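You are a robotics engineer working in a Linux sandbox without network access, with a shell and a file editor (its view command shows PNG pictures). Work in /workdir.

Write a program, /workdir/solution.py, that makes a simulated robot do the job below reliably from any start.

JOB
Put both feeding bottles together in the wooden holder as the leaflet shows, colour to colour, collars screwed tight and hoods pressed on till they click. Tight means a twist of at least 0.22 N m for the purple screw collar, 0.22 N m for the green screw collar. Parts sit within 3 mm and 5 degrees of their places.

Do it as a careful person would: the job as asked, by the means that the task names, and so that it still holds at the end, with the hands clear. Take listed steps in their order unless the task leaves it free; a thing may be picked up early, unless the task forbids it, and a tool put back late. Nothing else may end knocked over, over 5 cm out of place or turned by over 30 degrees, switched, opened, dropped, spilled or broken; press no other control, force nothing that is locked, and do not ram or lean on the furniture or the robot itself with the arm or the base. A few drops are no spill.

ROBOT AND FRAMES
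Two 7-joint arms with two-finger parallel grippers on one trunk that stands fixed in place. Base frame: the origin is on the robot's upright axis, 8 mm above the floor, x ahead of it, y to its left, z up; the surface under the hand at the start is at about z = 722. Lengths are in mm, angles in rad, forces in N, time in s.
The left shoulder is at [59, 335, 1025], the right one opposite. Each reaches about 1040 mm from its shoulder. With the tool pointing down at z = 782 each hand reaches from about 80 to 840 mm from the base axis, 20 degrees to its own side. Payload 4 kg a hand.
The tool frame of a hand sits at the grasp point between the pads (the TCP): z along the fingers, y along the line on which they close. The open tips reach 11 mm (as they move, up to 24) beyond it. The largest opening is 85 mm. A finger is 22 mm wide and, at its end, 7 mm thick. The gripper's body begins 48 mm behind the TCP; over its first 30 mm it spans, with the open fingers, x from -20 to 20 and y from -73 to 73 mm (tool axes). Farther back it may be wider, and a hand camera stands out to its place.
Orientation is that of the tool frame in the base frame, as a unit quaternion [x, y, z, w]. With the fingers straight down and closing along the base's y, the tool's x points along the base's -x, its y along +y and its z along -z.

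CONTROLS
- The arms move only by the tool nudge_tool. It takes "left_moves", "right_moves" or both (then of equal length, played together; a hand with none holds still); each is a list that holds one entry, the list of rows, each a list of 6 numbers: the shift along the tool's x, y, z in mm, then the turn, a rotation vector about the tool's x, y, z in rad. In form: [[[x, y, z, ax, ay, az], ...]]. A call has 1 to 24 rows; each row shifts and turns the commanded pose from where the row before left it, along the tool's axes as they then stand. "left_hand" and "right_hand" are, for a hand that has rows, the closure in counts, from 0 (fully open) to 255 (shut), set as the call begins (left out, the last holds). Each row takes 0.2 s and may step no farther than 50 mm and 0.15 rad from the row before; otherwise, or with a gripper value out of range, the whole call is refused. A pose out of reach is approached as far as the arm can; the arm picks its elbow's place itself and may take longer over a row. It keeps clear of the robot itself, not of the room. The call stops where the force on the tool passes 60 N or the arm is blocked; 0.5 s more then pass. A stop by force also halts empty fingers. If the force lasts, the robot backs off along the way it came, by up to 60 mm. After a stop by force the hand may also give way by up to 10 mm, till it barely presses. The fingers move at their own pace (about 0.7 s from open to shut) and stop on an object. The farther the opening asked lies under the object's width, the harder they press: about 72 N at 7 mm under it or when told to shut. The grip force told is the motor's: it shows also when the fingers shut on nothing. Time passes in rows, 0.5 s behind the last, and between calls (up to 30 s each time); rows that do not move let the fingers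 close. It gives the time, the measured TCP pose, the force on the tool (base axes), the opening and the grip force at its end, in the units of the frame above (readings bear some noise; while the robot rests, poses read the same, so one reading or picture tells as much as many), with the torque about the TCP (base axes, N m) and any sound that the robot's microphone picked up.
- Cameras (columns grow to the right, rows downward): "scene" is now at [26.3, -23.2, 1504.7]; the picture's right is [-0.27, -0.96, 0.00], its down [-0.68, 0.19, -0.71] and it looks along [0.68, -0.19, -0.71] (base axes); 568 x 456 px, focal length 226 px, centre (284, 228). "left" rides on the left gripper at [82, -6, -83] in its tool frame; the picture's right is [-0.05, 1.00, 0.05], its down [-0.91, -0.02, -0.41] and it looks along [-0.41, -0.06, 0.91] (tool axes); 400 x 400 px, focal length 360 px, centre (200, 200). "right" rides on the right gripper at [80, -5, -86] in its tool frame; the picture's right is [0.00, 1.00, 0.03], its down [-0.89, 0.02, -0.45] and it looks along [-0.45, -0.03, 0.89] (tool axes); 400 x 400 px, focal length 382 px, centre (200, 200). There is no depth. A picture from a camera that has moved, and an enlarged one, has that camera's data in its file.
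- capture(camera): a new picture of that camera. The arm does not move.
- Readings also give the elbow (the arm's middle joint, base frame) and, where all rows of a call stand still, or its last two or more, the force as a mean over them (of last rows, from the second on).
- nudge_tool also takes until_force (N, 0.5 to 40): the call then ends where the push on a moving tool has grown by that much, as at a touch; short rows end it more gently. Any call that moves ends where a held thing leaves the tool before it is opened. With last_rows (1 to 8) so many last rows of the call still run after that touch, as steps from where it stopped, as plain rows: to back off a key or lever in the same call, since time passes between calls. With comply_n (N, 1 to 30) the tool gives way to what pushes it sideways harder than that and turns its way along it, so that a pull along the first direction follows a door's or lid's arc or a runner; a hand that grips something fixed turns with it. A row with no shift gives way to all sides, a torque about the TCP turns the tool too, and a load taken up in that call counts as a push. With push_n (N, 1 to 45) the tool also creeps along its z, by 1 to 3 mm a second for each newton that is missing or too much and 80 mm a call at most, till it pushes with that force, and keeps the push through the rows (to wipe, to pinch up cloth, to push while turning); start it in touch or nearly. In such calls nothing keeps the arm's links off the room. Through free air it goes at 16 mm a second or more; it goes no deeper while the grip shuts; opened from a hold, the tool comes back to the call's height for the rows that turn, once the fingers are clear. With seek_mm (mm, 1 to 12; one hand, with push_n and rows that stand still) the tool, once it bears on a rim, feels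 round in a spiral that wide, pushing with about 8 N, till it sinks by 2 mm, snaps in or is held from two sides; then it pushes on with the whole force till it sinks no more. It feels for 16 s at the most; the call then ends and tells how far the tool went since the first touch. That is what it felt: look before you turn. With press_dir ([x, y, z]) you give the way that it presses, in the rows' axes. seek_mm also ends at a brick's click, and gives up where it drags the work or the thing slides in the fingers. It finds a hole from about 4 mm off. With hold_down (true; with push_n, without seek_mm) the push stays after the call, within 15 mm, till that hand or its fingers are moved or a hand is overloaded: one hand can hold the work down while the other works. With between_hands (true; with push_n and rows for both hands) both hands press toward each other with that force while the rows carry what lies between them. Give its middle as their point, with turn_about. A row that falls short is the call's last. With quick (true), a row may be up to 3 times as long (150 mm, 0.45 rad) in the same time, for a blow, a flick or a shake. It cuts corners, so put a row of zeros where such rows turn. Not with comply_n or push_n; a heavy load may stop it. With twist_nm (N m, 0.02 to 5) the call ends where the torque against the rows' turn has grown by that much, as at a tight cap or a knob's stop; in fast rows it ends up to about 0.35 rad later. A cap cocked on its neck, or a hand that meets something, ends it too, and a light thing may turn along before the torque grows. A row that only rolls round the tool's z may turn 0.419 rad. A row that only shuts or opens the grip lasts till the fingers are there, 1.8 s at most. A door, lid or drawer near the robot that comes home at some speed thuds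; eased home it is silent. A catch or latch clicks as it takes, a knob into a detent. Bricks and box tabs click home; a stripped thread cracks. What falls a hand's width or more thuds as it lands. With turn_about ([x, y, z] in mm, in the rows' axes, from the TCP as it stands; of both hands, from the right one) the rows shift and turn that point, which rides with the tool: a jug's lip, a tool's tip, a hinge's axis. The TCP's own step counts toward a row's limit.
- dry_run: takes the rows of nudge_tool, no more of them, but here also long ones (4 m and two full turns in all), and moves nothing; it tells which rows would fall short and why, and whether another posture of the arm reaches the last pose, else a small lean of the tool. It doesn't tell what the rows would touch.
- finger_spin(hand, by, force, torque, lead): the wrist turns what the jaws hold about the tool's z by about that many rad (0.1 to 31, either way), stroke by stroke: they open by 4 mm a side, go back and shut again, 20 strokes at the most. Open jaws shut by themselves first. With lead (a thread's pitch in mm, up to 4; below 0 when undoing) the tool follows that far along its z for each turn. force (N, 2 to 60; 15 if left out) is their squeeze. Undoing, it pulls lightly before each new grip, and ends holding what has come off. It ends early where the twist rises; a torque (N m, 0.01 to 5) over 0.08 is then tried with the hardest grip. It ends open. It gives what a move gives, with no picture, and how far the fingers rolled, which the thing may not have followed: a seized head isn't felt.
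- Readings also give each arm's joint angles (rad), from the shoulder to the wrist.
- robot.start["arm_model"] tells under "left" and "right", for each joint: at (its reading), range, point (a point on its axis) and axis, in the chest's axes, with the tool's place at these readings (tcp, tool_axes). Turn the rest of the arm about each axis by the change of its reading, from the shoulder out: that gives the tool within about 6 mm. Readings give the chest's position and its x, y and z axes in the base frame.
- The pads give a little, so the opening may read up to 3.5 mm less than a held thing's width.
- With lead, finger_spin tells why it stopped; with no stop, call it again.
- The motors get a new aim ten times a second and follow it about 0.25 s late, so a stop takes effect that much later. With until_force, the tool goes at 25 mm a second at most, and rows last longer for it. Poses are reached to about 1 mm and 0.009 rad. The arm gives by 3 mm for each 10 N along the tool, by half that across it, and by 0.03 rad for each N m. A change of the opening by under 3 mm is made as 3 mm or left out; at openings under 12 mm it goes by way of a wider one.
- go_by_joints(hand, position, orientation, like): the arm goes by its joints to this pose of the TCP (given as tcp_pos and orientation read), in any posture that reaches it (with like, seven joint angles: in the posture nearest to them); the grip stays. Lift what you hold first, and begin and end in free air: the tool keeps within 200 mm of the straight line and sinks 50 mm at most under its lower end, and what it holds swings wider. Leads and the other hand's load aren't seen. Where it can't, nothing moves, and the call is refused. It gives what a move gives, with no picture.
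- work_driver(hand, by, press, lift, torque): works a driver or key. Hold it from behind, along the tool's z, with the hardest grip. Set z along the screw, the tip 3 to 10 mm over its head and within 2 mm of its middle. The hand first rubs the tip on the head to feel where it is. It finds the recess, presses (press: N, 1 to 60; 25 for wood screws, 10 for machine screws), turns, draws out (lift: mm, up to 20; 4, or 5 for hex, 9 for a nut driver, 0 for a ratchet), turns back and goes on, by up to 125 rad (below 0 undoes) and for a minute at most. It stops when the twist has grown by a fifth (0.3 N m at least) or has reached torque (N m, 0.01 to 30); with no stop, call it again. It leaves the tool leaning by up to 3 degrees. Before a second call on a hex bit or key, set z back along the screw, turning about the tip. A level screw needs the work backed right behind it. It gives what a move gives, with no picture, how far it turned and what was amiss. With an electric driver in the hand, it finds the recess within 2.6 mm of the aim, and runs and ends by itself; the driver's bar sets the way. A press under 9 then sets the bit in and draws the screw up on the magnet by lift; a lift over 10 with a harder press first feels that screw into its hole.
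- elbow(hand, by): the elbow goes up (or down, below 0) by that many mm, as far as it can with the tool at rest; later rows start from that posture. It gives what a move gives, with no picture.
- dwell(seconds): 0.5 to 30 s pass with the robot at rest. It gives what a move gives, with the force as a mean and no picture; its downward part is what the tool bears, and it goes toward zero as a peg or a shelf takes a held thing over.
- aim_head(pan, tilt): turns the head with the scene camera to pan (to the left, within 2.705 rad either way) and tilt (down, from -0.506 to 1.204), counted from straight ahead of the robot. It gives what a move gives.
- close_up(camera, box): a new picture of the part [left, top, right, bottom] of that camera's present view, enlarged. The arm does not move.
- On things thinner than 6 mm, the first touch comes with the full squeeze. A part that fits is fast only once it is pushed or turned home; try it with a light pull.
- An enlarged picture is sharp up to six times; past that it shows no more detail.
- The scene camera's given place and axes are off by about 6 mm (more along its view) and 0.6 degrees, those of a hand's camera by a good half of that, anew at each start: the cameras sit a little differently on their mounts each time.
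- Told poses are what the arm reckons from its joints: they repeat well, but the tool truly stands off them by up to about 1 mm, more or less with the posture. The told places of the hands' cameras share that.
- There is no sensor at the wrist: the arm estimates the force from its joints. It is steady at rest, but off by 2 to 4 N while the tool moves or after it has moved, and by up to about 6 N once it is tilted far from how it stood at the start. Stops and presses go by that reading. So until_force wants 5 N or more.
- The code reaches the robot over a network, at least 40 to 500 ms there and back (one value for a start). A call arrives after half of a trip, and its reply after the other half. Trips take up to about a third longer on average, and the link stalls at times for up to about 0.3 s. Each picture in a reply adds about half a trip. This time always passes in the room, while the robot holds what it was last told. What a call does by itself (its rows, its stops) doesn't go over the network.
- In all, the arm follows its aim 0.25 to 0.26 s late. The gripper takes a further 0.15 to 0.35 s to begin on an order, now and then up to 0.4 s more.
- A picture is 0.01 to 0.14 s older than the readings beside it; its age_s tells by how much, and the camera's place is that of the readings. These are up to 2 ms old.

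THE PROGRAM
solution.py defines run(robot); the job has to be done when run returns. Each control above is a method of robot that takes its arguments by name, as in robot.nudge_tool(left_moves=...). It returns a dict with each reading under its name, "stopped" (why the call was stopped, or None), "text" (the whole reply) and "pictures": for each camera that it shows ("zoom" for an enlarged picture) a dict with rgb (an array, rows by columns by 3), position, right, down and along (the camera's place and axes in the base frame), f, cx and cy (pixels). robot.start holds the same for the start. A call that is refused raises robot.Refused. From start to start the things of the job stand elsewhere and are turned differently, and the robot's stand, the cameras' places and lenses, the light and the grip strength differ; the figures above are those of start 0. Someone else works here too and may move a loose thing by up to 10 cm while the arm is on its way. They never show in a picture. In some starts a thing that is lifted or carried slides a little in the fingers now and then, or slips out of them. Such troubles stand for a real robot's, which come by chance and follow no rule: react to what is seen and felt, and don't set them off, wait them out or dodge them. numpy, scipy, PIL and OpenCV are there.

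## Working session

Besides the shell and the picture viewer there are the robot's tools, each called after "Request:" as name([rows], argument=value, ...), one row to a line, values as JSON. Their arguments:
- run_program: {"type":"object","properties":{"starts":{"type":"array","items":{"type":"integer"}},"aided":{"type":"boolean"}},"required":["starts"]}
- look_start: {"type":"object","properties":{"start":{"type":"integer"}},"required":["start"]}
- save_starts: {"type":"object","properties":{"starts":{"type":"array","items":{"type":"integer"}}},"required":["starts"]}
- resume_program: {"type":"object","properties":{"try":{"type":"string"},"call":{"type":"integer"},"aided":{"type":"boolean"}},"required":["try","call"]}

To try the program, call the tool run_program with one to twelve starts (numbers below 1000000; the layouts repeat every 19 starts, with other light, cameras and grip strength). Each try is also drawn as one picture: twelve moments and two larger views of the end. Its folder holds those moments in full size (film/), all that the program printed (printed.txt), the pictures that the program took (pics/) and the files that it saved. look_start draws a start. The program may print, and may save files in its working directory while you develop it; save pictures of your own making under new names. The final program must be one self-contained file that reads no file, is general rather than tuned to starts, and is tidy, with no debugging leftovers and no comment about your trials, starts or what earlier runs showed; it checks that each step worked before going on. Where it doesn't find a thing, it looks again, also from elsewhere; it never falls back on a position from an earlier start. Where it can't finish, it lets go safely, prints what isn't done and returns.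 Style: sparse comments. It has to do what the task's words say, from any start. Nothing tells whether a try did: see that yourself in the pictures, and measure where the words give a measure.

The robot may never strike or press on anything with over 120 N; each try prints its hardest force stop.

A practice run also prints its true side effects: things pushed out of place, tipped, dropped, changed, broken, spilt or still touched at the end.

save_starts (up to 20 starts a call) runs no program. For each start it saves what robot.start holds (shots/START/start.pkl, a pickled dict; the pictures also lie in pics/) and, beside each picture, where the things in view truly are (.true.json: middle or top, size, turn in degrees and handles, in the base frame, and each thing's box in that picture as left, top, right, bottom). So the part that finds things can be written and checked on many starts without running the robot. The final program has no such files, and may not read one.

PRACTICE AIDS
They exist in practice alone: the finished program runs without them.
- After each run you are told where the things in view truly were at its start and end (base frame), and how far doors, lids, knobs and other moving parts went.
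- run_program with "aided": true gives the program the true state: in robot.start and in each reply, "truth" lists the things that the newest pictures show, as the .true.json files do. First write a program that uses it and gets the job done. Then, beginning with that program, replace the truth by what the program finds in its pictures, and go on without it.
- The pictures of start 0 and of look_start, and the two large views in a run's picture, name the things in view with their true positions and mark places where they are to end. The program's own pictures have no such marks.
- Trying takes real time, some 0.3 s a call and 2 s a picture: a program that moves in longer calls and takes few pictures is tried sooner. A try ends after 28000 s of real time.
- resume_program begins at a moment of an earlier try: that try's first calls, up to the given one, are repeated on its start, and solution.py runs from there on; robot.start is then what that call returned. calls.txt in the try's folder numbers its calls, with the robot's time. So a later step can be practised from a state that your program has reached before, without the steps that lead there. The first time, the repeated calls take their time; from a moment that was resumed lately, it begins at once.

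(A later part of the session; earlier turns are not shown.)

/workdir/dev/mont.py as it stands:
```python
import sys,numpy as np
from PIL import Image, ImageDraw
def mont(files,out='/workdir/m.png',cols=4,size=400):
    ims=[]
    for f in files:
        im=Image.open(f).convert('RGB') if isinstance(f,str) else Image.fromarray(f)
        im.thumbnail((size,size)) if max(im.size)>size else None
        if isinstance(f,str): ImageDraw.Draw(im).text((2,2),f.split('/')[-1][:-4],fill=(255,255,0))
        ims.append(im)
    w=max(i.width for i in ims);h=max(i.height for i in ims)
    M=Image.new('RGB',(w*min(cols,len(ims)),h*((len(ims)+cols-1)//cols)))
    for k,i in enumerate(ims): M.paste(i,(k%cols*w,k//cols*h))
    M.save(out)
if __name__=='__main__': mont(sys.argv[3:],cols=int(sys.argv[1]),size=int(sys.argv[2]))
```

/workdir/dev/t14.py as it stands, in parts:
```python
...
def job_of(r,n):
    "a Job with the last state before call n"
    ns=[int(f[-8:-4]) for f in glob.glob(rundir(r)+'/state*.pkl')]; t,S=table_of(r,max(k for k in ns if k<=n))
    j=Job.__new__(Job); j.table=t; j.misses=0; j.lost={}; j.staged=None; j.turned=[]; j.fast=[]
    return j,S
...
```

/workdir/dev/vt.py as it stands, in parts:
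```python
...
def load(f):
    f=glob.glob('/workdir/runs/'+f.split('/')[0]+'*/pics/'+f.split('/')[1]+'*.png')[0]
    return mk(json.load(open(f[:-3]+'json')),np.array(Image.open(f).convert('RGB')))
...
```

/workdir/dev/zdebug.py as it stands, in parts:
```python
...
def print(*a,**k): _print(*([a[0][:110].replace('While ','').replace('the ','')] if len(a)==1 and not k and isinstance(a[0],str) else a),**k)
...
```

```bash
cd /workdir; for s in 422 425 433; do echo "== $s"; n=$(grep -m1 "has left its seat" runs/066_start$s/log.txt | cut -d' ' -f1); awk -v n=$n '$1>=n-14 && $1<=n' runs/066_start$s/log.txt | sed 's/moved \[[^]]*\]//; s/(first[^)]*)//; s/  */ /g' | cut -c1-170; done
```

```text
== 422
272 fit teat 0.73 p [640.24 -26.32 874.54] lean 0.002 ERR 
273 grip -> right asked 29.3 got 30.0 F 0
277 > nudge_tool right stopped in row 13 (right hand): the force on the tool changed by as mu [640.6, -25.8, 897.9] [0.5, 0.8, -0.6]
278 lower -> short 4.3 off [-0.44 -0.28] F [0. 0.3 4. ]
280 press -> (np.float64(38.8), False, array([643. , -25. , 892.6]), array([-9. , -3.7, 43.4]), 'tip 124.5')
281 > nudge_tool right stopped in row 5 (right hand): the held thing left the tool; the comma [640.8, -25.9, 922.7] [0.9, 0.5, -2.0]
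282 grip -> right asked 46.6 got 45.6 F 0
283 fit teat 0.77 p [645.48 -35.11 895.82] lean 0.025 ERR 
283 seated -> False
283 TROUBLE in push_home the teat has left its seat
283 t=524 recover False
== 425
232 fit teat 0.81 p [723.97 21.72 868.15] lean 0.002 ERR 
232 seated -> True
232 add -> None
232 t=408 push_home purple
234 fit teat 0.78 p [723.88 21.7 868.43] lean 0.001 ERR 
235 grip -> left asked 31.5 got 31.5 F 0
239 lower -> short -0.2 off [0.27 0.12] F [ 2. -0.1 -1. ]
242 > nudge_tool left stopped in row 1 (left hand): the held thing left the tool; the comman [730.7, 20.4, 895.6] [0.1, -0.1, 3.4]
242 press -> (np.float64(0.0), False, array([730.7, 20.4, 895.6]), array([ 0.1, -0.1, 3.4]), 'tip 124.4')
244 > nudge_tool left thud [730.5, 21.2, 953.2] [0.6, 0.4, -1.1]
244 grip -> left asked 48.8 got 47.9 F 0
245 fit teat 0.08 p [734.96 27.97 894.83] lean 0.746 ERR 
245 seated -> False
245 TROUBLE in push_home the teat has left its seat
245 t=424 recover False
== 433
265 fit teat 0.83 p [ 737.67 -219.93 874.49] lean 0.015 ERR 
265 seated -> True
265 add -> None
265 t=476 push_home green
267 fit teat 0.76 p [ 737.72 -220.12 874.66] lean 0.002 ERR 
268 grip -> right asked 32.0 got 32.0 F 0
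272 lower -> short -0.1 off [-0.47 0.9 ] F [-0.1 1.7 2.1]
275 press -> (np.float64(16.9), False, array([ 746.4, -217.3, 901.4]), array([-4.3, 0.5, 19.5]), 'tip 124.6')
277 > nudge_tool right thud [745.6, -217.7, 963.9] [0.5, -0.5, 0.8]
277 grip -> right asked 49.3 got 48.8 F 0
278 fit teat 0.14 p [ 745.47 -215.42 891.15] lean 0.138 ERR 
278 seated -> False
278 TROUBLE in push_home the teat has left its seat
278 t=492 recover True
```

```bash
cd /workdir; cat > dev/t56.py <<'EOF'
from vt import *
import re,sys
for d in sorted(glob.glob('/workdir/runs/0[4-9]*/')):
    try: L=open(d+'log.txt').read().split('\n')
    except: continue
    st=sorted(glob.glob(d+'state*.pkl'))
    if not st: continue
    S=pickle.load(open(st[-1],'rb')); home=S['z']+134*S['scale']; out=[]
    for i,l in enumerate(L):
        if 'push_home' in l and 't=' in l:
            prev=[x for x in L[max(0,i-5):i] if ' fit ' in x]
            if not prev or 'fit teat' not in prev[-1]: continue
            z=lambda x:float(re.search(r' p \[([^]]*)\]',x).group(1).split()[2])-home
            seg=[]
            for x in L[i+1:]:
                if 'push_home' in x: break
                seg.append(x)
            sh=[re.search(r'short (\S+)',x).group(1) for x in seg if 'lower ->' in x]; f=[x for x in seg if ' fit teat' in x]
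            out.append('%.1f/%s/%.1f%s'%(z(prev[-1]),sh and sh[0],z(f[-1]) if f else 99,'L'*any('held thing' in x for x in seg)))
    if out: print(d.split('/')[-2].replace('_start',':'),*out,end=' | ')
EOF
cd dev && python3 t56.py
```

```text
040:101 0.9/1.0/-1.4 1.3/0.6/-0.8 | 040:14 -0.5/0.3/-1.3 -1.1/0.5/-0.9 | 040:15 -1.0/-0.2/-1.3 -1.2/-0.5/-0.3 | 040:16 -1.3/-0.2/-1.1 -0.2/-0.1/-1.5 | 040:17 5.8/3.1/-0.1 1.5/-0.2/0.4 | 040:18 -1.0/0.2/-0.1 -1.0/-0.2/-0.5 | 042:36 8.1/1.0/0.6 7.5/4.7/1.3 | 042:55 0.1/0.2/0.3 1.2/0.1/0.3 | 042:78 -0.2/0.1/-0.5 6.6/4.4/-0.7 | 043:200 -1.8/-0.1/-1.5 -0.4/-0.6/-1.8 | 043:55 0.6/-0.1/0.6 7.1/6.1/0.7 | 044:209 -0.7/-0.0/-1.1 -1.5/0.5/-1.0 | 044:210 6.7/5.1/0.5 -0.7/-0.1/-0.8 | 044:211 6.3/0.7/-1.4 2.3/2.2/-1.2 | 044:212 -1.1/0.7/-0.8 -0.8/0.6/-1.4 | 044:213 0.1/-0.1/-1.1 7.4/3.8/-1.3 | 044:214 -0.7/0.1/-1.1 -1.0/-0.4/-0.7 | 044:215 -1.4/-1.1/-0.9 -1.0/-0.1/-0.8 | 044:216 -0.6/1.1/-0.0 -0.6/-0.3/-0.7 | 045:217 -0.6/0.1/-0.5 -1.1/0.1/-1.8 | 045:221 -0.1/0.4/0.7 0.2/0.6/0.2 | 045:222 -0.5/0.6/-1.0 -0.2/1.0/-0.3 | 045:223 -0.9/0.5/-1.3 -0.9/-0.4/-1.1 | 046:224 -1.2/-0.1/-0.8 -0.8/0.2/-1.0 | 046:225 1.0/1.7/0.9 -0.5/0.8/-0.5 | 047:226 7.2/7.9/5.0 4.9/5.7/3.6 3.2/3.8/3.0 2.8/2.5/3.4 3.9/2.6/3.4 3.5/2.2/3.5 3.5/2.4/3.3 3.3/2.3/3.4 3.5/2.4/-0.6 7.7/8.0/3.5 1.8/3.4/2.5 | 047:229 -0.4/0.8/-0.2 -1.1/-0.5/-0.9 | 048:226 -0.2/0.5/-0.1 | 049:300 -0.5/-0.8/-0.8 -0.5/0.1/-0.7 | 049:301 -0.5/0.1/-1.0L -1.3/0.5/-1.1 | 049:302 0.1/-0.4/-0.4 0.3/-0.1/0.0 | 049:303 -1.1/-0.0/-1.2 1.8/1.0/-0.3 | 049:304 4.5/0.9/-1.7 5.4/0.3/-1.4 | 049:305 -0.1/0.7/-0.5 -1.1/0.5/-0.5 | 049:306 -0.2/-0.5/-0.1 7.0/7.1/-0.2L | 049:307 -0.7/-0.3/-0.9 -1.5/-0.4/-0.6L | 051:305 2.2/21.5/0.7L -0.2/20.5/-0.9 -0.8/0.5/-0.7 -0.5/0.7/-1.3 | 051:307 -0.2/-0.0/-0.6L -0.7/0.3/-0.4 | 051:308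 -0.1/0.2/-0.3L 0.5/0.3/-1.2L | 051:309 -0.9/-0.1/-1.1 -0.9/-0.2/-1.0 | 051:310 -1.0/0.1/-0.9 1.1/2.2/-2.4L | 051:311 0.6/0.8/0.6L 0.0/-0.4/-1.0L | 051:312 -1.4/0.9/-1.5 0.8/2.8/-2.1 | 051:313 1.9/4.1/0.3L -0.4/0.7/0.6 | 059:401 0.3/-0.1/-0.1 | 061:410 -1.0/0.8/-0.2 -0.9/0.8/0.2 | 061:411 -0.8/0.7/-0.4 -0.3/1.0/0.0 | 061:412 -1.6/0.8/-1.9L 0.6/0.4/-2.1 | 061:413 0.3/1.3/-1.3L -0.5/0.9/-0.7 | 061:414 -1.6/-0.0/-1.4 -0.5/0.1/-0.6 | 061:415 -1.3/0.2/-1.3 0.3/1.7/-1.5L | 061:416 6.6/3.0/-0.0L 7.3/5.3/0.4 | 061:417 -1.3/0.5/-1.4L -0.7/-0.0/-0.8 | 061:418 -0.8/0.5/-0.8 -1.3/0.7/-1.4 | 061:419 -0.4/0.0/-0.8 -1.3/-0.2/-1.2 | 061:420 6.5/0.3/-0.4 -0.6/-0.2/-0.6 | 061:421 -1.4/-0.3/-1.4L -1.0/0.2/-1.0 | 066:422 5.6/0.8/-1.1 7.1/4.3/28.0L -9.4/[]/-0.1 -8.0/[]/-0.2 -8.5/[]/-0.2 -9.9/[]/-0.1 -5.6/[]/-0.2 | 066:423 -1.0/-0.6/-0.9 -0.8/-0.5/-0.2 | 066:424 0.4/1.9/-1.2L -0.6/1.2/-0.3 | 066:425 -0.5/-0.2/26.2L -0.4/0.3/-0.1 -0.7/0.3/-1.0 | 066:426 -1.8/-0.1/-1.8 1.6/3.5/-2.1L | 066:427 7.3/6.0/0.9L 1.6/2.7/0.0L | 066:428 -0.9/1.6/-1.9L 7.4/1.9/-2.0L | 066:429 -1.6/-0.4/0.1 -1.3/-0.5/-0.2 | 066:430 -2.1/-0.1/0.1 0.1/0.3/-0.0 | 066:431 0.1/-0.1/-0.3 -0.1/-0.3/-1.2 | 066:432 6.9/-0.5/-0.9 6.6/5.4/-1.4L | 066:433 -0.5/-0.1/16.2 -0.6/0.6/0.1L | 
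```

```bash
cd /workdir; wc -l src/*; cat src/h_job.py
```

```text
    96 src/a_base.py
   248 src/b_shapes.py
   197 src/c_fit.py
   227 src/d_find.py
   149 src/e_table.py
   212 src/f_arm.py
   268 src/g_plan.py
   773 src/h_job.py
  2170 total


# ---------------------------------------------------------------- the job

SURE = 0.38
TOUCH = 7
PUSH = 50
# The twist asked for, and what the torque reading may add in a slow turn.
PROOF = 0.22 + 0.14
# A grip makes these oval, so they are let go this far over their seats and then pushed home.
SOFT = {"teat": 7, "hood": 0}
FLANGE = 2.2


def name_of(kind, colour):
    return f"{colour} {kind}" if kind not in PAINTS else f"{kind} of the {colour} bottle"


def solve_cameras(marks, sights):
    """The hand cameras' errors, the marks' places, the table's height and the scale.

    Each hand saw one mark from several sides: `sights` holds its (view, fitted body) pairs.
    """
    def unpack(x):
        rows = x[2:].reshape(-1, 8)
        return rows[:, :6], [Body(mark.kind, [*row[6:], x[0]], x[1], colour=mark.colour)
                             for mark, row in zip(marks, rows)]

    def misfit(x):
        out = []
        for error, mark, pairs in zip(*unpack(x), sights):
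            out.append(error / [2.5, 2.5, 2.5, 0.005, 0.005, 0.005])
            for view, body in pairs:
                true = view.corrected(error)
                seen = view.axes @ (body.middle - view.eye) * mark.scale / body.scale
                off = true.axes @ (mark.middle - true.eye) - seen
                out.append((off - 0.7 * unit(seen) * (off @ unit(seen))) / 0.25)
        return np.concatenate(out)

    start = np.concatenate([[marks[0].p[2], marks[0].scale], *([0] * 6 + [*mark.p[:2]] for mark in marks)])
    result = least_squares(misfit, least_squares(misfit, start, x_scale="jac").x, x_scale="jac", loss="soft_l1")
    return *unpack(result.x), float(np.sqrt(np.mean(result.fun ** 2)))


class Strokes:
    """Turns a collar on, gripping it anew at `yaw` for each stroke."""

    def __init__(self, hand, collar, home, yaw, tilt, pressing):
        self.hand, self.collar, self.home, self.yaw, self.tilt, self.pressing = hand, collar, home, yaw, tilt, pressing
        self.lead = 0.5 * collar.scale

    def regrip(self, under):
        """Goes back and shuts the fingers to `under` mm less than the collar's width; gives their force."""
        hand, now = self.hand, heading(np.cross(UP, self.hand.R[:, 1]))
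        by = (self.yaw - now + 0.5) % (2 * np.pi) - 0.5
        poses = [grasp_pose(self.collar, a, self.tilt) for a in np.linspace(now, now + by, int(abs(by) / 0.14) + 2)]
        if hand.follow(poses)["stopped"]:
            raise Trouble("the hand met something beside the collar")
        if length(hand.p - poses[-1][0]) > 0.7:
            hand.move(*poses[-1])
        hand.grip(0 if self.pressing else width_of(self.collar) - under)
        if not hand.grips or abs(hand.opening - width_of(self.collar)) > 6:
            raise Trouble("the fingers missed the collar")
        return float(hand.reading("grip_force"))

    def twist(self, by, step, torque):
        """Turns and lets go; tells whether the torque was reached."""
        hand, collar = self.hand, self.collar
        back = hand.press(min(PUSH, hand.reading("grip_force") / 2))[0] if self.pressing else None
        p, R = hand.p, hand.R
        turns = [(turn(-UP * a), 2 + self.lead * a) for a in np.linspace(0, by, int(by / step) + 2)]
        stopped = hand.follow([(collar.p + T @ (p - collar.p) - UP * down, T @ R) for T, down in turns],
                              twist_nm=torque)["stopped"]
        if not stopped:
            collar.p[2] = max(self.home, collar.p[2] - self.lead * by)
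        if not stopped and self.pressing:
            hand.move(hand.p + back)
        hand.grip(width_of(collar) + SNUG)
        return "torque" in str(stopped)

    def run_down(self, stroke, again):
        """Turns the collar to its stop with a grip that can slip, then tries it slowly with the full grip."""
        def proved():
            force = self.regrip(20)
            return self.twist(min(stroke, 0.3), 0.02, PROOF if again else np.clip(0.009 * force, PROOF, 0.6))

        to_go, under = (self.collar.p[2] - self.home) / self.lead, 7
        for turned in np.arange(stroke, to_go + stroke + 8, stroke):
            under = np.clip(under * 35 / self.regrip(under), 3, 20)
            if (self.twist(stroke, 0.12, 0.5) or turned > to_go + 1) and proved() and proved():
                return True
        return False


class Job:
    def __init__(self, robot):
        self.rig = Rig(robot)
        self.hands = [Hand(self.rig, name) for name in SIDES]
        self.table = Table()
        self.plan = Planner(self.table, self.hands)
        self.head_error = np.zeros(6)
        self.marks, self.sights, self.mark_pixels, self.poor_marks = [], [], [], []
        self.overview = None
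        self.misses, self.fumbles, self.slides_left, self.lost = 0, 0, 3, {}
        self.staged = self.doubtful = self.felt_empty = None
        self.turned, self.fast, self.finished = [], [], False

    # moving about

    def travel(self, hand, p, R):
        path = self.plan.path(hand, p, R)
        if not path:
            raise Trouble(f"the {hand.name} hand has no clear way")
        up, over, down, posture = path
        for pose, far in ((up, False), (over, True), (down, False)):
            shift, spin = length(pose[0] - hand.p), length(turn_of(pose[1] @ hand.R.T))
            if far and (shift > 90 or spin > 0.2):
                hand.swing_to(*pose, posture)
            elif (shift > 3 or spin > 0.02) and hand.move(*pose)["stopped"]:
                raise Trouble(f"the {hand.name} hand was stopped on its way")

    def park(self, hand):
        if length(hand.p - hand.rest[0]) > 20:
            self.travel(hand, *hand.rest)

    def rise(self, hand):
        """Lifts the hand straight up till it and its load are clear."""
        p, R = hand.p, hand.R
        top = p
        for up in range(0, 160, 10):
            q = hand.joints(p + UP * up, R)
            if q is not None:
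                top = p + UP * up
                if self.plan.gap(hand, top, R, q) > 15:
                    break
        if top[2] > p[2] + 1:
            hand.move(top, step=12)

    def approach(self, hand, p, R, body):
        """Takes the hand near (p, R), to where it sees a body."""
        self.travel(hand, *self.plan.vantage(hand, p, R, body))

    def line_up(self, hand, p, R):
        """Brings the hand from where it looked to just at or over (p, R)."""
        if length((hand.p - p)[:2]) > 25 or hand.p[2] < p[2] - 15 or length(turn_of(R @ hand.R.T)) > 0.2:
            self.travel(hand, p, R)
        hand.settle(at_height(p, hand.p[2]), R)

    # looking

    def survey(self):
        """Maps the table from a mosaic of the head camera's close-ups."""
        for hand in self.hands:
            self.park(hand)
        whole = View.of(self.rig.call("capture", camera="scene")["pictures"]["scene"])
        self.table.rim = Sighting(whole, self.table).rim()
        pixels = whole.project(np.array([[*p, self.table.z + up] for p in self.table.rim for up in (0, 60)]))
        zoom = 800 / whole.f
        tile = (whole.size / zoom).astype(int)
        low, high = (np.clip(v, 0, whole.size - tile) for v in (pixels.min(axis=0), pixels.max(axis=0) - tile))
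        mosaic = View(cv2.resize(whole.rgb, None, fx=zoom, fy=zoom), whole.eye, whole.axes, whole.f * zoom,
                      (whole.centre + 0.5) * zoom - 0.5)
        steps = [np.linspace(a, b, int(np.ceil((b - a) / n)) + 1).astype(int) for a, b, n in zip(low, high, tile)]
        for corner in itertools.product(*steps):
            box = np.r_[corner, corner + tile].tolist()
            part = View.of(self.rig.call("close_up", camera="scene", box=box)["pictures"]["zoom"])
            k = mosaic.f / part.f
            cv2.warpAffine(part.rgb, np.c_[k * np.eye(2), mosaic.centre - k * part.centre], mosaic.size.tolist(),
                           mosaic.rgb, cv2.INTER_LINEAR, cv2.BORDER_TRANSPARENT)
        self.overview = mosaic.cropped((low + high + tile) / 2 * zoom, ((high - low + tile) / 2 + [10, 50]) * zoom)
        self.read_overview()

    def read_overview(self):
        self.table.take_in(self.overview.corrected(self.head_error), [h.held for h in self.hands if h.held])

    def sweep(self, likely):
        """Takes a hand's camera over some likely places, then over the whole table; gives (hand, sighting)."""
        table = self.table
        grid = [np.array([x, y, table.z]) for x in (470, 660, 850) for y in range(-560, 561, 280)]
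        looks = [(at_height(spot, table.z), 350, *way) for way in ((0, 0.4), (1.5, 0), (-1.5, 0)) for spot in likely]
        looks += [(spot, 420, 0, 0.4) for spot in sorted(grid, key=lambda spot: length(spot - likely[0]))]
        for spot, distance, yaw, tilt in looks:
            hand = min(self.hands, key=lambda h: length(h.shoulder - spot))
            tools = [hand.leaning_out(spot, lean, yaw, tilt) for lean in (0, 0.2, 0.4, 0.6, -0.3)]
            poses = [(spot - R @ (hand.lens.eye + distance * hand.lens.axes[2]), R) for R in tools]
            self.park(self.plan.other(hand))
            for pose in self.plan.clear_poses(hand, poses, 20)[:1]:
                self.travel(hand, *pose)
                yield hand, Sighting(hand.look(), table)

    def find_holder(self):
        table = self.table
        for _, sighting in self.sweep([np.array([*table.rim.mean(axis=0), table.z])]):
            for holder in sighting.find([("holder", None)], table.bodies()):
                return table.move_holder(holder)
        raise Trouble("the holder is nowhere to be seen")

    def hunt(self, sort):
        """Looks from nearby for a part that the head camera does not show well."""
        for hand, sighting in self.sweep([*self.lost.get(sort, []), self.table.holder.p]):
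            for guesses in sighting.hints(*sort):
                match = self.glance(hand, guesses[0], 25)
                body = wobbled(match, [match(guess, ASKEW, 8, 4) for guess in guesses])
                if body.score > SURE + 0.08 and sighting.paint_area(body) > 60:
                    return body
        raise Trouble(f"the {sort[0]} is nowhere to be seen")

    def locate(self, sort):
        table = self.table
        if self.misses >= 2:
            self.misses, table.loose = 0, [b for b in table.loose if b.sort != sort]
        elif all(b.sort != sort for b in table.loose):
            self.survey()
        if all(b.sort != sort for b in table.loose):
            table.loose.append(self.hunt(sort))
            table.map_clutter(Sighting(self.overview.corrected(self.head_error), table))
        return [b for b in table.loose if b.sort == sort]

    def screens(self, hand, body):
        return hand.screens(hand.p, hand.R) + self.table.bodies(but=[body])

    def calibrate(self, hand):
        """Finds the error of a hand's camera by looking at one small part from several sides."""
        table = self.table

        def unfitness(body):
            room = table.clearance(dots(body.at(90)), [body])
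            return (abs(length((body.p - hand.shoulder)[:2]) - 480) / 100 + (80 - room) / 25 + 5 * body.lean
                    + ("insert", "collar", "teat").index(body.kind) / 2 - 2 * body.score
                    + 3 * sum(length(body.p - p) < 20 for p in self.poor_marks))

        mark = min((b for b in table.loose if b.kind in ("insert", "collar", "teat")), key=unfitness, default=None)
        if mark is None:
            raise Trouble("no small part is to be seen")
        self.park(self.plan.other(hand))
        self.poor_marks.append(mark.p)
        guess, pairs = mark, []
        for yaw, tilt, distance in ((0, 0, 230), (-2, 0, 190), (0, 0.45, 200), (0, -0.2, 300), (2, 0, 190)):
            tools = [hand.leaning_out(mark.p, lean, yaw, tilt) for lean in np.arange(0, 1, 0.1)]
            poses = [(guess.middle - R[:, 2] * (distance + more), R) for R in tools for more in (0, 60)]
            poses = self.plan.clear_poses(hand, poses, 35)
            if not poses:
                continue
            self.travel(hand, *poses[0])
            search = 24 if pairs else 42
            view, screens = hand.look(guess, search), self.screens(hand, mark)
            free = freedom((10, 10, 10), (0.005, 0.005, 0))
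            body = clearest(fit(view, guess.posed(guess.p + k * (guess.middle - view.eye)), free, screens, search)
                            for k in np.linspace(-0.12, 0.12, 13))
            if body.score > SURE:
                pairs.append((view, body))
                middle = view.on_plane(view.project(body.middle), mark.middle[2])
                scale = body.scale * length(middle - view.eye) / length(body.middle - view.eye)
                guess = Body(mark.kind, at_height(middle, mark.p[2]), scale, colour=mark.colour)
            elif not pairs:
                break
        if len(pairs) < 4:
            raise Trouble(f"the {hand.name} camera lost sight of its mark")
        errors, marks, misfit = solve_cameras([*self.marks, guess], [*self.sights, pairs])
        if misfit > 1.5:
            raise Trouble(f"the {hand.name} camera's views disagree")
        self.marks, self.poor_marks = marks, []
        self.sights.append(pairs)
        self.mark_pixels.append(self.overview.corrected(self.head_error).project(mark.middle))
        hand.table_tint = np.median(np.vstack([tints(view.rgb).reshape(-1, 3) for view, _ in pairs]), axis=0)
        for each, error in zip(self.hands, errors):
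            each.camera_error = error
        table.z, table.scale, table.loose = marks[0].p[2], marks[0].scale, []
        self.align_head()

    def align_head(self):
        """Corrects the head camera so that it sees the marks where the hands measured them."""
        spread = np.array([5, 5, 8, 0.008, 0.008, 0.008])
        places = np.array([mark.middle for mark in self.marks])

        def misfit(x):
            return np.r_[x, (self.overview.corrected(x * spread).project(places) - self.mark_pixels).ravel()]

        self.head_error = least_squares(misfit, np.zeros(6)).x * spread
        self.read_overview()

    def glance(self, hand, body, margin):
        """Takes a close-up of a body. Gives a function that fits a guess to it, by outline and by colour."""
        view, screens = hand.look(body, margin), self.screens(hand, body)
        painted = paints(tints(view.rgb) - hand.table_tint, self.table.tint, hue_only=True)

        def match(guess, free, search, reach=2.0, tries=1):
            seen = clearest(fit(view, guess, free, screens, search, reach, rank=rank) for rank in range(tries))
            if seen.bottom < self.table.z or (guess.bottom < self.table.z + 2 and abs(free[2]).max() < 1):
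                seen.p = seen.p + along_sight(view, seen, self.table.z)
            seen.score *= min(1, 2 * paint_share(view, painted, seen, screens), 3 * share_shown(view, seen, screens))
< truncated lines 302-492 >
...hand.move(p + UP * (rim + 22 - seat[2]), step=10)
        else:
            raise Trouble(f"the {kind} does not go into its seat")
        felt_home, self.felt_empty = hand.grips and short < 2.7, None
        stack.append(self.release(hand).posed(seat, np.eye(3)))
        if not self.seated(hand, colour):
            raise Trouble(f"the {kind} is not in its seat")
        if felt_home and kind in ("insert", "tube") and stack[-1].p[2] < seat[2] + 2.5:
            self.fast.append(stack[-1])
        self.doubtful, self.plan.tried = None, []

    def seated(self, hand, colour):
        """Looks whether the newest part of a bottle sits upright on it; if not, it counts as loose again."""
        table, stack = self.table, self.table.stacks[colour]
        part = stack[-1]
        self.approach(hand, hand.p, hand.R, part)
        table.loose = [b for b in table.loose if b.sort != part.sort or not table.perched(b)]
        match, free = self.glance(hand, part, 14), freedom((2, 2, 2), (0.04, 0.04, 0))
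        home, put_on = (table.seat(part.kind, colour, heights) for heights in (HOME, PUT_ON))
        seen = clearest(match(part.posed(at_height(home, z)), free, search)
                        for z in np.arange(home[2], put_on[2] + 6, 3.5) for search in (0, 12))
        for lift, lean, a in itertools.product((7, 18), (0.1, 0.4, 0.7), HEADINGS[::4]):
            if seen.score < 0.45 and part not in self.turned + self.fast:
                askew = part.posed(put_on + UP * lift)
                askew = match(askew.turned(turn(level(a) * lean), askew.middle), 2.5 * free, 16, 3)
                seen = askew if askew.score > max(seen.score, SURE) + 0.08 else seen
        if seen.score > 0.85 * SURE and seen.lean < 0.2 and seen.p[2] < put_on[2] + 10:
            table.move_stack(colour, seen.p)
            part.p[2] = max(seen.p[2], home[2]) if part.kind != "bottle" and part not in self.fast else home[2]
            return True
        if part in self.turned:
            raise Trouble("the collar is not where it was")
        stack.pop()
        table.loose += [seen] if seen.score > SURE else []
        return False

    def review(self, colour):
        """Finds out how far a bottle has really got; its next part may be on it if that is not on the table."""
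        table, stack = self.table, self.table.stacks[colour]
        missing = table.missing(table.stacked() + [b for b in table.loose if not table.perched(b)])
        for sort in [sort_of(kind, colour) for kind in ORDER[len(stack):][:1]]:
            if sort in missing and set(stack[1:]) <= set(self.fast) and colour != self.felt_empty:
                stack.append(Body(sort[0], table.seat(sort[0], colour), table.scale, colour=sort[1]))
        before = list(table.loose)
        while stack and set(table.loose) <= set(before):
            hand, R = self.plan.reach_for(stack[-1], stack + [b for b in table.loose if table.perched(b)])
            self.park(self.plan.other(hand))
            self.approach(hand, stack[-1].top + UP * 60, R, stack[-1])
            if self.seated(hand, colour):
                break
        self.doubtful = None
        self.read_overview()

    def add(self, kind, colour):
        """Fetches a part and puts it on its bottle, with stops on the table where it has to be gripped anew."""
        table = self.table
        for hand in self.hands:
            if hand.held:
                return self.put_on(hand, colour)
        for _ in range(8):
            self.doubtful = colour
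            bodies = self.locate(sort_of(kind, colour))
            seat, stack = table.seat(kind, colour), table.stacks[colour]
            side = np.sign(seat[1] - table.holder.p[1])
            body = max(bodies, key=lambda b: side * b.p[1] + 2000 * (b is self.staged or table.perched(b)))
            self.doubtful = colour if table.perched(body) else None
            errand = body, body.posed(seat, np.eye(3)), stack, table.rim_of(colour) + 45 - seat[2]
            (cost, hand, tilt, yaw, _), apart = self.plan.carry(*errand)
            goal = None
            if cost >= (12 if kind == "tube" or body is self.staged else apart + 0.6):
                detour = self.plan.stopover(*errand)
                if detour[0] < cost + 2 and (cost == np.inf or body is not self.staged):
                    cost, hand, tilt, yaw, goal_yaw, goal = detour
            if cost == np.inf or (self.fumbles >= 3 and body.lean > 0.3):
                self.drag(body)
                continue
            self.plan.tried.append((hand, tilt))
            if self.pick(hand, body, yaw, tilt):
                if not goal:
                    return self.put_on(hand, colour)
                self.set_down(hand, goal, goal.R @ tool_axes(goal_yaw, tilt))
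                self.staged = table.loose[-1]
            self.plan.tried.pop()
        raise Trouble(f"the {kind} cannot be gripped well")

    def enclose(self, hand, colour, k, yaw, tilt, rise, low=None):
        """Brings the open fingers down round the holder (k = 0) or the k-th part of a bottle."""
        def part():
            return [self.table.holder, *self.table.stacks[colour]][k]

        hand.grip(width_of(part()) + SNUG)
        p, R = grasp_pose(part(), yaw, tilt, low)
        self.approach(hand, p + UP * rise, R, self.base_of(colour))
        self.examine_fixed(hand, colour)
        p, R = grasp_pose(part(), yaw, tilt, low)
        self.line_up(hand, p + UP * rise, R)
        if self.lower(hand, p, R, 5) > 3:
            raise Trouble(f"the fingers met something beside the {part().kind}")
        hand.settle(p, R)

    def clamp(self, hand, body):
        hand.grip(width_of(body) - 14)
        if not hand.grips:
            raise Trouble(f"the fingers missed the {body.kind}")

    def slide_holder(self):
        """Slides the empty holder a little, by the wood between its holes, if both hands need that to get at it."""
        table, self.slides_left = self.table, self.slides_left - 1
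        place, grip = self.plan.holder_place()
        if grip:
            hand, yaw, tilt = grip
            self.park(self.plan.other(hand))
            self.enclose(hand, COLOURS[0], 0, yaw, tilt, 60)
            self.clamp(hand, place)
            p, R = grasp_pose(place, yaw, tilt)
            hand.move(p + UP, R, step=4, until_force=2 * TOUCH)
            hand.grip(width_of(place) + SNUG)
            hand.move(hand.p + UP * 60, step=15)
            table.move_holder(place)
            self.approach(hand, hand.p, hand.R, table.holder)
            self.examine_fixed(hand, COLOURS[0])
            self.survey()
        self.slides_left = 0

    def screw(self, colour):
        """Screws a collar tight. The other hand holds the bottle; where it cannot, the bottle is pressed down."""
        table, stack = self.table, self.table.stacks[colour]
        bottle, collar = stack[0], stack[-1]
        home, again = table.seat("collar", colour, HOME)[2], collar in self.turned
        _, turning, hold = self.plan.screwing(stack)
        if not turning:
            raise Trouble("the collar is out of reach")
        hand, yaw, tilt, stroke = turning
        helper, self.doubtful = self.plan.other(hand), colour
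        self.park(hand if hold else helper)
        if hold:
            self.enclose(helper, colour, 1, *hold, 130 * table.scale, STEADY_AT)
            self.clamp(helper, bottle)
        self.enclose(hand, colour, len(stack), yaw - stroke / 2, tilt, 65)
        self.turned.append(collar)
        tight = Strokes(hand, collar, home, yaw, tilt, pressing=not hold).run_down(stroke, again)
        hand.move(hand.p + UP * 65, step=15)
        self.seated(hand, colour)
        if hold:
            self.park(hand)
            helper.grip(width_of(bottle) + SNUG)
            helper.move(helper.p + UP * 130 * table.scale, step=15)
        if not tight or collar.p[2] > home + (3 if again else 1.2):
            raise Trouble("the collar has not come tight yet")
        self.mark_fast(colour)

    def mark_fast(self, colour):
        part = self.table.stacks[colour][-1]
        part.p = self.table.seat(part.kind, colour, HOME)
        self.fast.append(part)
        self.doubtful = None

    def push_home(self, colour):
        """Presses a bottle's newest part home with the finger tips, a teat by its flange, and feels how it stands."""
        table, stack = self.table, self.table.stacks[colour]
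        part, self.doubtful = stack[-1], colour
        hand, R = self.plan.reach_for(part, stack)
        opening, ledge = (width_of(part) + 2.7, FLANGE) if part.kind == "teat" else (0, part.shape.height)
        tip = lowest_tip(R, opening)
        self.park(self.plan.other(hand))
        self.approach(hand, part.top - tip + UP * 30, R, self.base_of(colour))
        self.examine_fixed(hand, colour)
        self.travel(hand, part.top - tip + UP * 30, R)
        hand.grip(opening)
        hand.settle(part.top - tip + UP * (12 - opening), R)
        home = part.posed(table.seat(part.kind, colour, HOME))
        short = self.lower(hand, home.at(ledge) - tip, R)
        back, snapped = hand.press(18 if part.kind == "tube" or (part.kind == "teat" and short < 1.5) else PUSH)
        proud = (hand.p + tip - home.at(ledge))[2]
        hand.move(hand.p + back + UP * (30 + opening), step=15)
        hand.grip(width_of(part) + SPARE)
        if proud < -5.5 and part.kind == "insert":
            self.felt_empty = colour
            stack.pop()
        if part not in stack or not self.seated(hand, colour) or (proud < -5.5 and not snapped):
            raise Trouble(f"the {part.kind} has left its seat")
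        if proud > 5.5 and part.p[2] > home.p[2] + 3 and not snapped:
            table.loose.append(stack.pop())
            self.doubtful = None
        if proud > (4.5 if snapped else 2):
            raise Trouble(f"the {part.kind} does not go home")
        self.mark_fast(colour)

    def look_over(self):
        """Makes sure that the finished bottles still stand upright in their holes."""
        self.survey()
        table, view = self.table, self.overview.corrected(self.head_error)
        table.move_holder(Sighting(view, table).follow_holder())
        for *_, collar, _ in table.stacks.values():
            seen = fit(view, collar, sliding(collar, 6, 0.7), table.bodies(but=[collar]), search=10, reach=3)
            if seen.score < SURE or length(seen.p - collar.p) > 9:
                raise Trouble(f"the {collar.colour} bottle does not stand as it should")
        self.finished = True

    # keeping on

    def withdraw(self, keep):
        """Frees and parks the hands. They put down what they hold, but may `keep` a tube, which cannot stand."""
        for hand in sorted(self.hands, key=lambda h: h.R[2, 2]):
            if hand.held and not hand.grips:
                self.lost[hand.held.sort], hand.held = [hand.p], None
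            if hand.reading("contact_force")[2] > 12:
                hand.move(hand.p + UP * 0.7 * hand.reading("contact_force")[2])
            if not hand.held:
                hand.grip(hand.opening + 15)
            self.rise(hand)
            if hand.held and not (keep and hand.held.kind == "tube"):
                self.put_aside(hand)
            self.park(hand)

    def put_aside(self, hand):
        """Lowers the load onto a bare place and lets go; upright if the arm can, but a tube aslant."""
        leans = (1.5, -1.5, 1, -1, 0.5, -0.5) if hand.held.kind == "tube" else (0, None)
        for lean, spot, a in itertools.product(leans, self.table.free_spots()[:10], (0, 0.8, -0.8)):
            R = turn(UP * (heading(spot - hand.shoulder) + a - heading(np.cross(UP, hand.R[:, 1])))) @ hand.R
            R = R if lean is None else self.upright_pose(hand, R, spot, turn(R[:, 1] * lean) @ UP)[1]
            load = hand.held.carried(spot - R @ hand.held.middle, R).resting(spot[2])
            p = load.p - R @ hand.held.p
            over = p + UP * 40, R
            clear = hand.joints(p, R) is not None and self.plan.clear_poses(hand, [over], 25)
            if clear and self.plan.path(hand, *over):
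                self.travel(hand, *over)
                break
        self.lower(hand, hand.p - UP * (hand.load.bottom - self.table.z + 1), hand.R)
        self.release(hand)

    def recover(self, keep):
        self.withdraw(keep)
        self.survey()
        if self.doubtful and not any(hand.held for hand in self.hands):
            self.review(self.doubtful)

    def begin(self):
        self.rig.call("aim_head", pan=0.0, tilt=0.9)
        for hand in self.hands:
            hand.swing_to(*hand.rest, hand.joints(*hand.rest))
        self.survey()

    def steps_left(self):
        """What is still to do, in the leaflet's order, as (name, method, arguments)."""
        table = self.table
        if table.clutter is None:
            yield "looking over the table", self.begin, []
        for hand in self.hands[len(self.marks):]:
            yield f"checking the {hand.name} camera", self.calibrate, [hand]
        if not table.holder:
            yield "finding the holder", self.find_holder, []
        if self.slides_left:
            yield "bringing the holder within reach", self.slide_holder, []
        far_first = sorted(COLOURS, key=lambda colour: -table.seat("bottle", colour)[0]) if table.holder else COLOURS
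        for k, kind in enumerate(ORDER):
            fasten = self.screw if kind == "collar" else self.push_home
            # Both collars go on before either is turned, so that no teat can be shaken off meanwhile.
            for colours in [far_first] if kind == "collar" else zip(far_first):
                for colour in colours:
                    if len(table.stacks[colour]) <= k:
                        yield f"placing the {name_of(kind, colour)}", self.add, [kind, colour]
                for colour in colours:
                    if k and not set(table.stacks[colour][k:k + 1]) & set(self.fast):
                        yield f"fastening the {name_of(kind, colour)}", fasten, [colour]
        if not self.finished:
            yield "checking the finished bottles", self.look_over, []

    def run(self):
        failures, upset = Counter(), False
        while (step := next(self.steps_left(), None)) and failures[step[0]] < 10:
            name, method, arguments = step
            if upset and self.table.clutter is not None:
                method, arguments = self.recover, [failures[name] == 1]
            upset = not attempt(name, method, *arguments)
            failures[name] += upset
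        any(attempt("drawing back", self.withdraw, False) for _ in range(3))
        left = [name for name, _, _ in self.steps_left()]
        print("Not done: " + ", ".join(left) if left else "Both bottles are put together.")


def attempt(name, method, *arguments):
    try:
        method(*arguments)
    except Exception as trouble:
        print(f"While {name}: {trouble}")
        return False
    return True


def run(robot):
    Job(robot).run()
```

```bash
cd /workdir; sed -n 298,495p src/h_job.py
```

```text
    def examine(self, hand, body, search):
        """Measures a loose part anew and enters it in the map."""
        table, match = self.table, self.glance(hand, body, search + 4)
        seen = match(body, ASKEW if table.perched(body) else sliding(body, 4, 0.7), search, tries=4)
        if search > 10:
            plain = body.lean < 0.1 and seen.score > 0.55
            guesses = [pose.posed(pose.p + at_height(body.middle - pose.middle, 0))
                       for pose in table.poses(*body.sort, fallen=True) if abs(pose.axis[2]) > 0.99 or not plain]
            rivals = [seen, clearest(match(guess, sliding(guess, 4, 0.7), search, 3) for guess in guesses)]
            rivals += [] if plain else [wobbled(match, rivals)]
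            doubts = 0.08 * table.perched(body), 0.02, 0.1
            merits = [(b.score - d) * (0.55 if table.afloat(b, [body]) else 1) for b, d in zip(rivals, doubts)]
            seen = rivals[np.argmax(merits)]
        table.loose.remove(body)
        if seen.score < SURE:
            self.misses, self.lost[body.sort] = self.misses + 1, [body.middle]
            raise Trouble(f"the {body.kind} is not where it was seen")
        table.loose.append(seen)
        self.staged = seen if body is self.staged else None
        return seen

    def examine_held(self, hand):
        """Measures how the load sits in the fingers."""
        if not hand.grips:
            raise Trouble(f"the {hand.held.kind} has slipped out of the fingers")
        seen = fit_held(hand.look(hand.load, 10), hand.load, Fingers(hand.p, hand.R, hand.opening))
        if seen.score < 0.8 * SURE:
            raise Trouble(f"the {seen.kind} does not sit in the fingers as it should")
        hand.held = seen.seen_from(hand.p, hand.R)

    def base_of(self, colour):
        """The thing by which the next part's seat is measured."""
        return ([self.table.holder] + [b for b in self.table.stacks[colour] if b.kind != "tube"])[-1]

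    def examine_fixed(self, hand, colour):
        """Measures anew where a bottle, or its empty hole, is."""
        table, body = self.table, self.base_of(colour)
        seen = self.glance(hand, body, 16)(body, sliding(body, 3, 0.7), 14, tries=4)
        if seen.score < 0.85 * SURE:
            raise Trouble(f"the {body.kind} is not where it was")
        if body is table.holder:
            table.move_holder(seen)
        else:
            table.move_stack(colour, seen.p)

    # handling

    def lower(self, hand, p, R, step=2.5):
        """Moves down to p, feeling for a touch; tells how far short it ended."""
        touches = 0
        for _ in range(12):
            before = hand.p[2]
            goal = p if before - p[2] < 16 * step else at_height(p, before - 12 * step)
            touched = bool(hand.move(goal, R, step, until_force=TOUCH)["stopped"])
            touches += touched
            if hand.p[2] < p[2] + 2.7 or hand.p[2] > before - 0.7 or touches == 3 or (goal is p and not touched):
                break
        return hand.p[2] - p[2]

    def pick(self, hand, body, yaw, tilt):
        """Lifts a part, unless it turns out to lie in a way that needs another grip; tells whether it did."""
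        table, width, planned = self.table, width_of(body, tilt), body
        self.park(self.plan.other(hand))
        hand.grip(width + SPARE)
        p, R = grasp_pose(body, yaw, tilt)
        rise = UP * max(55, body.surface[:, 2].max() + 40 - p[2])
        self.approach(hand, p + rise, R, body)
        for search in (22, 8, 8, 8):
            if search > 10 or share_shown(hand.camera(hand.p, hand.R), body, self.screens(hand, body)) > 0.3:
                body = self.examine(hand, body, search)
            if angle(planned.axis, body.axis) > 0.3 or abs(planned.middle[2] - body.middle[2]) > 15:
                return False
            self.fumbles += search > 10
            body.R = swing(planned.axis, body.axis) @ planned.R
            p, R = grasp_pose(body, yaw, tilt)
            slack = 7 if table.perched(body) else 3
            if length(hand.p - p) < slack:
                break
            if search > 10:
                self.line_up(hand, p + rise, R)
            else:
                hand.settle(at_height(p, hand.p[2]), R)
            if self.lower(hand, p, R, 5) > slack:
                raise Trouble(f"the fingers met something beside the {body.kind}")
        hand.settle(p, R)
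        closed = width - (8 * body.scale if body.kind == "teat" else 7)
        hand.grip(closed)
        least, more = (4, 3.3) if body.kind in SOFT else (40, 7)
        if hand.reading("grip_force") < least:
            hand.grip(closed - more)
        table.loose.remove(body)
        if not hand.grips or hand.opening > width + 4:
            hand.grip(width + SPARE)
            raise Trouble(f"the fingers missed the {body.kind}")
        squash = min(1, hand.opening / width) if body.kind in SOFT else 1
        held = Body(body.kind, body.p, body.scale, body.R @ turn(UP * yaw), body.colour, squash)
        hand.held = held.seen_from(hand.p, hand.R)
        hand.held.p[1] -= hand.held.at(GRIPS[body.kind][1])[1]
        if hand.move(hand.p + rise, step=12)["stopped"] or not hand.grips:
            raise Trouble(f"the {body.kind} did not come up with the hand")
        self.misses = self.fumbles = 0
        return True

    def upright_pose(self, hand, R, foot, axis=UP):
        """The tool's pose, near R, in which its load stands at `foot`."""
        R = swing(R @ hand.held.axis, axis) @ R
        return foot - R @ hand.held.p, R

    def release(self, hand):
        """Lets go and lifts the hand clear; gives the body as it was left."""
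        load = hand.load
        hand.grip(width_of(load, hand.load_tilt) + SPARE)
        hand.held = None
        hand.move(hand.p + UP * max(40, load.surface[:, 2].max() + 38 - hand.p[2]), step=15)
        return Body(load.kind, load.p, load.scale, load.R, load.colour)

    def set_down(self, hand, goal, R):
        """Puts the load on a bare place of the table."""
        self.travel(hand, *self.upright_pose(hand, R, goal.p + UP * 40, goal.axis))
        self.examine_held(hand)
        p, R = self.upright_pose(hand, hand.R, goal.p, goal.axis)
        hand.settle(p + UP * 12, R)
        self.lower(hand, p - UP, R)
        self.table.loose.append(goal.posed(at_height(self.release(hand).p, goal.p[2])))

    def drag(self, body):
        """Draws a part that the fingers cannot get round to a freer place."""
        self.misses += 1
        hand, p, R, _ = self.plan.dragging(body)
        self.park(self.plan.other(hand))
        self.approach(hand, p + UP * 60, R, body)
        body = self.examine(hand, body, 22)
        hand, p, R, shift = self.plan.dragging(body)
        self.park(self.plan.other(hand))
        self.travel(hand, p + UP * 60, R)
        hand.grip(0)
        self.table.loose.remove(body)
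        self.misses, self.fumbles, self.lost[body.sort] = 0, 0, [body.middle + shift]
        on_it = hand.move(p, step=2.5, until_force=5)["stopped"]
        hand.move(hand.p + shift - UP * 3 * bool(on_it), step=4, until_force=2 * TOUCH)
        hand.move(hand.p + UP * 50, step=15)
        hand.grip(40)

    def bring_near(self, hand, R, seat):
        """Carries the load low over the table, as far toward its seat as there is room."""
        for _ in range(2):
            ends = [at_height(p, self.table.z + 60) for p in (seat, hand.load.p)]
            feet = np.linspace(*ends, int(length(ends[1] - ends[0]) / 30) + 1)[:-2]
            for pose in self.plan.clear_poses(hand, [self.upright_pose(hand, R, foot) for foot in feet], 25):
                path = self.plan.path(hand, *pose)
                if path and path[1][0][2] < pose[0][2] + 65:
                    self.travel(hand, *pose)
                    break

    def put_on(self, hand, colour):
        """Sets the load into its seat on one of the bottles."""
        table, kind, self.doubtful = self.table, hand.held.kind, colour
        stack, seat, rim = table.stacks[colour], table.seat(kind, colour), table.rim_of(colour)
        placed = hand.held.posed(seat, np.eye(3))
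        cost, yaw = self.plan.best_yaw(hand, placed, hand.load_tilt, stack, rim + 45 - seat[2])
        if not np.isfinite(cost):
            raise Trouble("its seat is out of reach with this grip")
        R = tool_axes(yaw, hand.load_tilt)
        self.bring_near(hand, R, seat)
        for _ in range(4):
            p, R = self.upright_pose(hand, R, at_height(seat, rim + 22))
            self.approach(hand, p, R, self.base_of(colour))
            self.examine_fixed(hand, colour)
            self.examine_held(hand)
            seat = table.seat(kind, colour)
            p, R = self.upright_pose(hand, hand.R, seat)
            self.travel(hand, p + UP * (rim + 20 - seat[2]), R)
            hand.settle(p + UP * (rim + 5 - seat[2]), R)
            goal = p + UP * SOFT.get(kind, -1)
            short = self.lower(hand, goal, R)
            if short > 6 and kind not in SOFT and hand.grips:
                hand.nudge([np.zeros(6)] * 5, push_n=10, seek_mm=4, press_dir=(-UP @ hand.R).tolist())
                short = self.lower(hand, at_height(hand.p, goal[2]), R)
            if 2.7 < short < 10 and kind not in SOFT and hand.grips:
                back, _ = hand.press(PUSH / 2)
                short = hand.p[2] - goal[2]
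                hand.move(hand.p + back)
            if short < 6 or not hand.grips:
                break
            hand.move(p + UP * (rim + 22 - seat[2]), step=10)
        else:
            raise Trouble(f"the {kind} does not go into its seat")
        felt_home, self.felt_empty = hand.grips and short < 2.7, None
        stack.append(self.release(hand).posed(seat, np.eye(3)))
        if not self.seated(hand, colour):
            raise Trouble(f"the {kind} is not in its seat")
        if felt_home and kind in ("insert", "tube") and stack[-1].p[2] < seat[2] + 2.5:
            self.fast.append(stack[-1])
        self.doubtful, self.plan.tried = None, []

    def seated(self, hand, colour):
        """Looks whether the newest part of a bottle sits upright on it; if not, it counts as loose again."""
        table, stack = self.table, self.table.stacks[colour]
```

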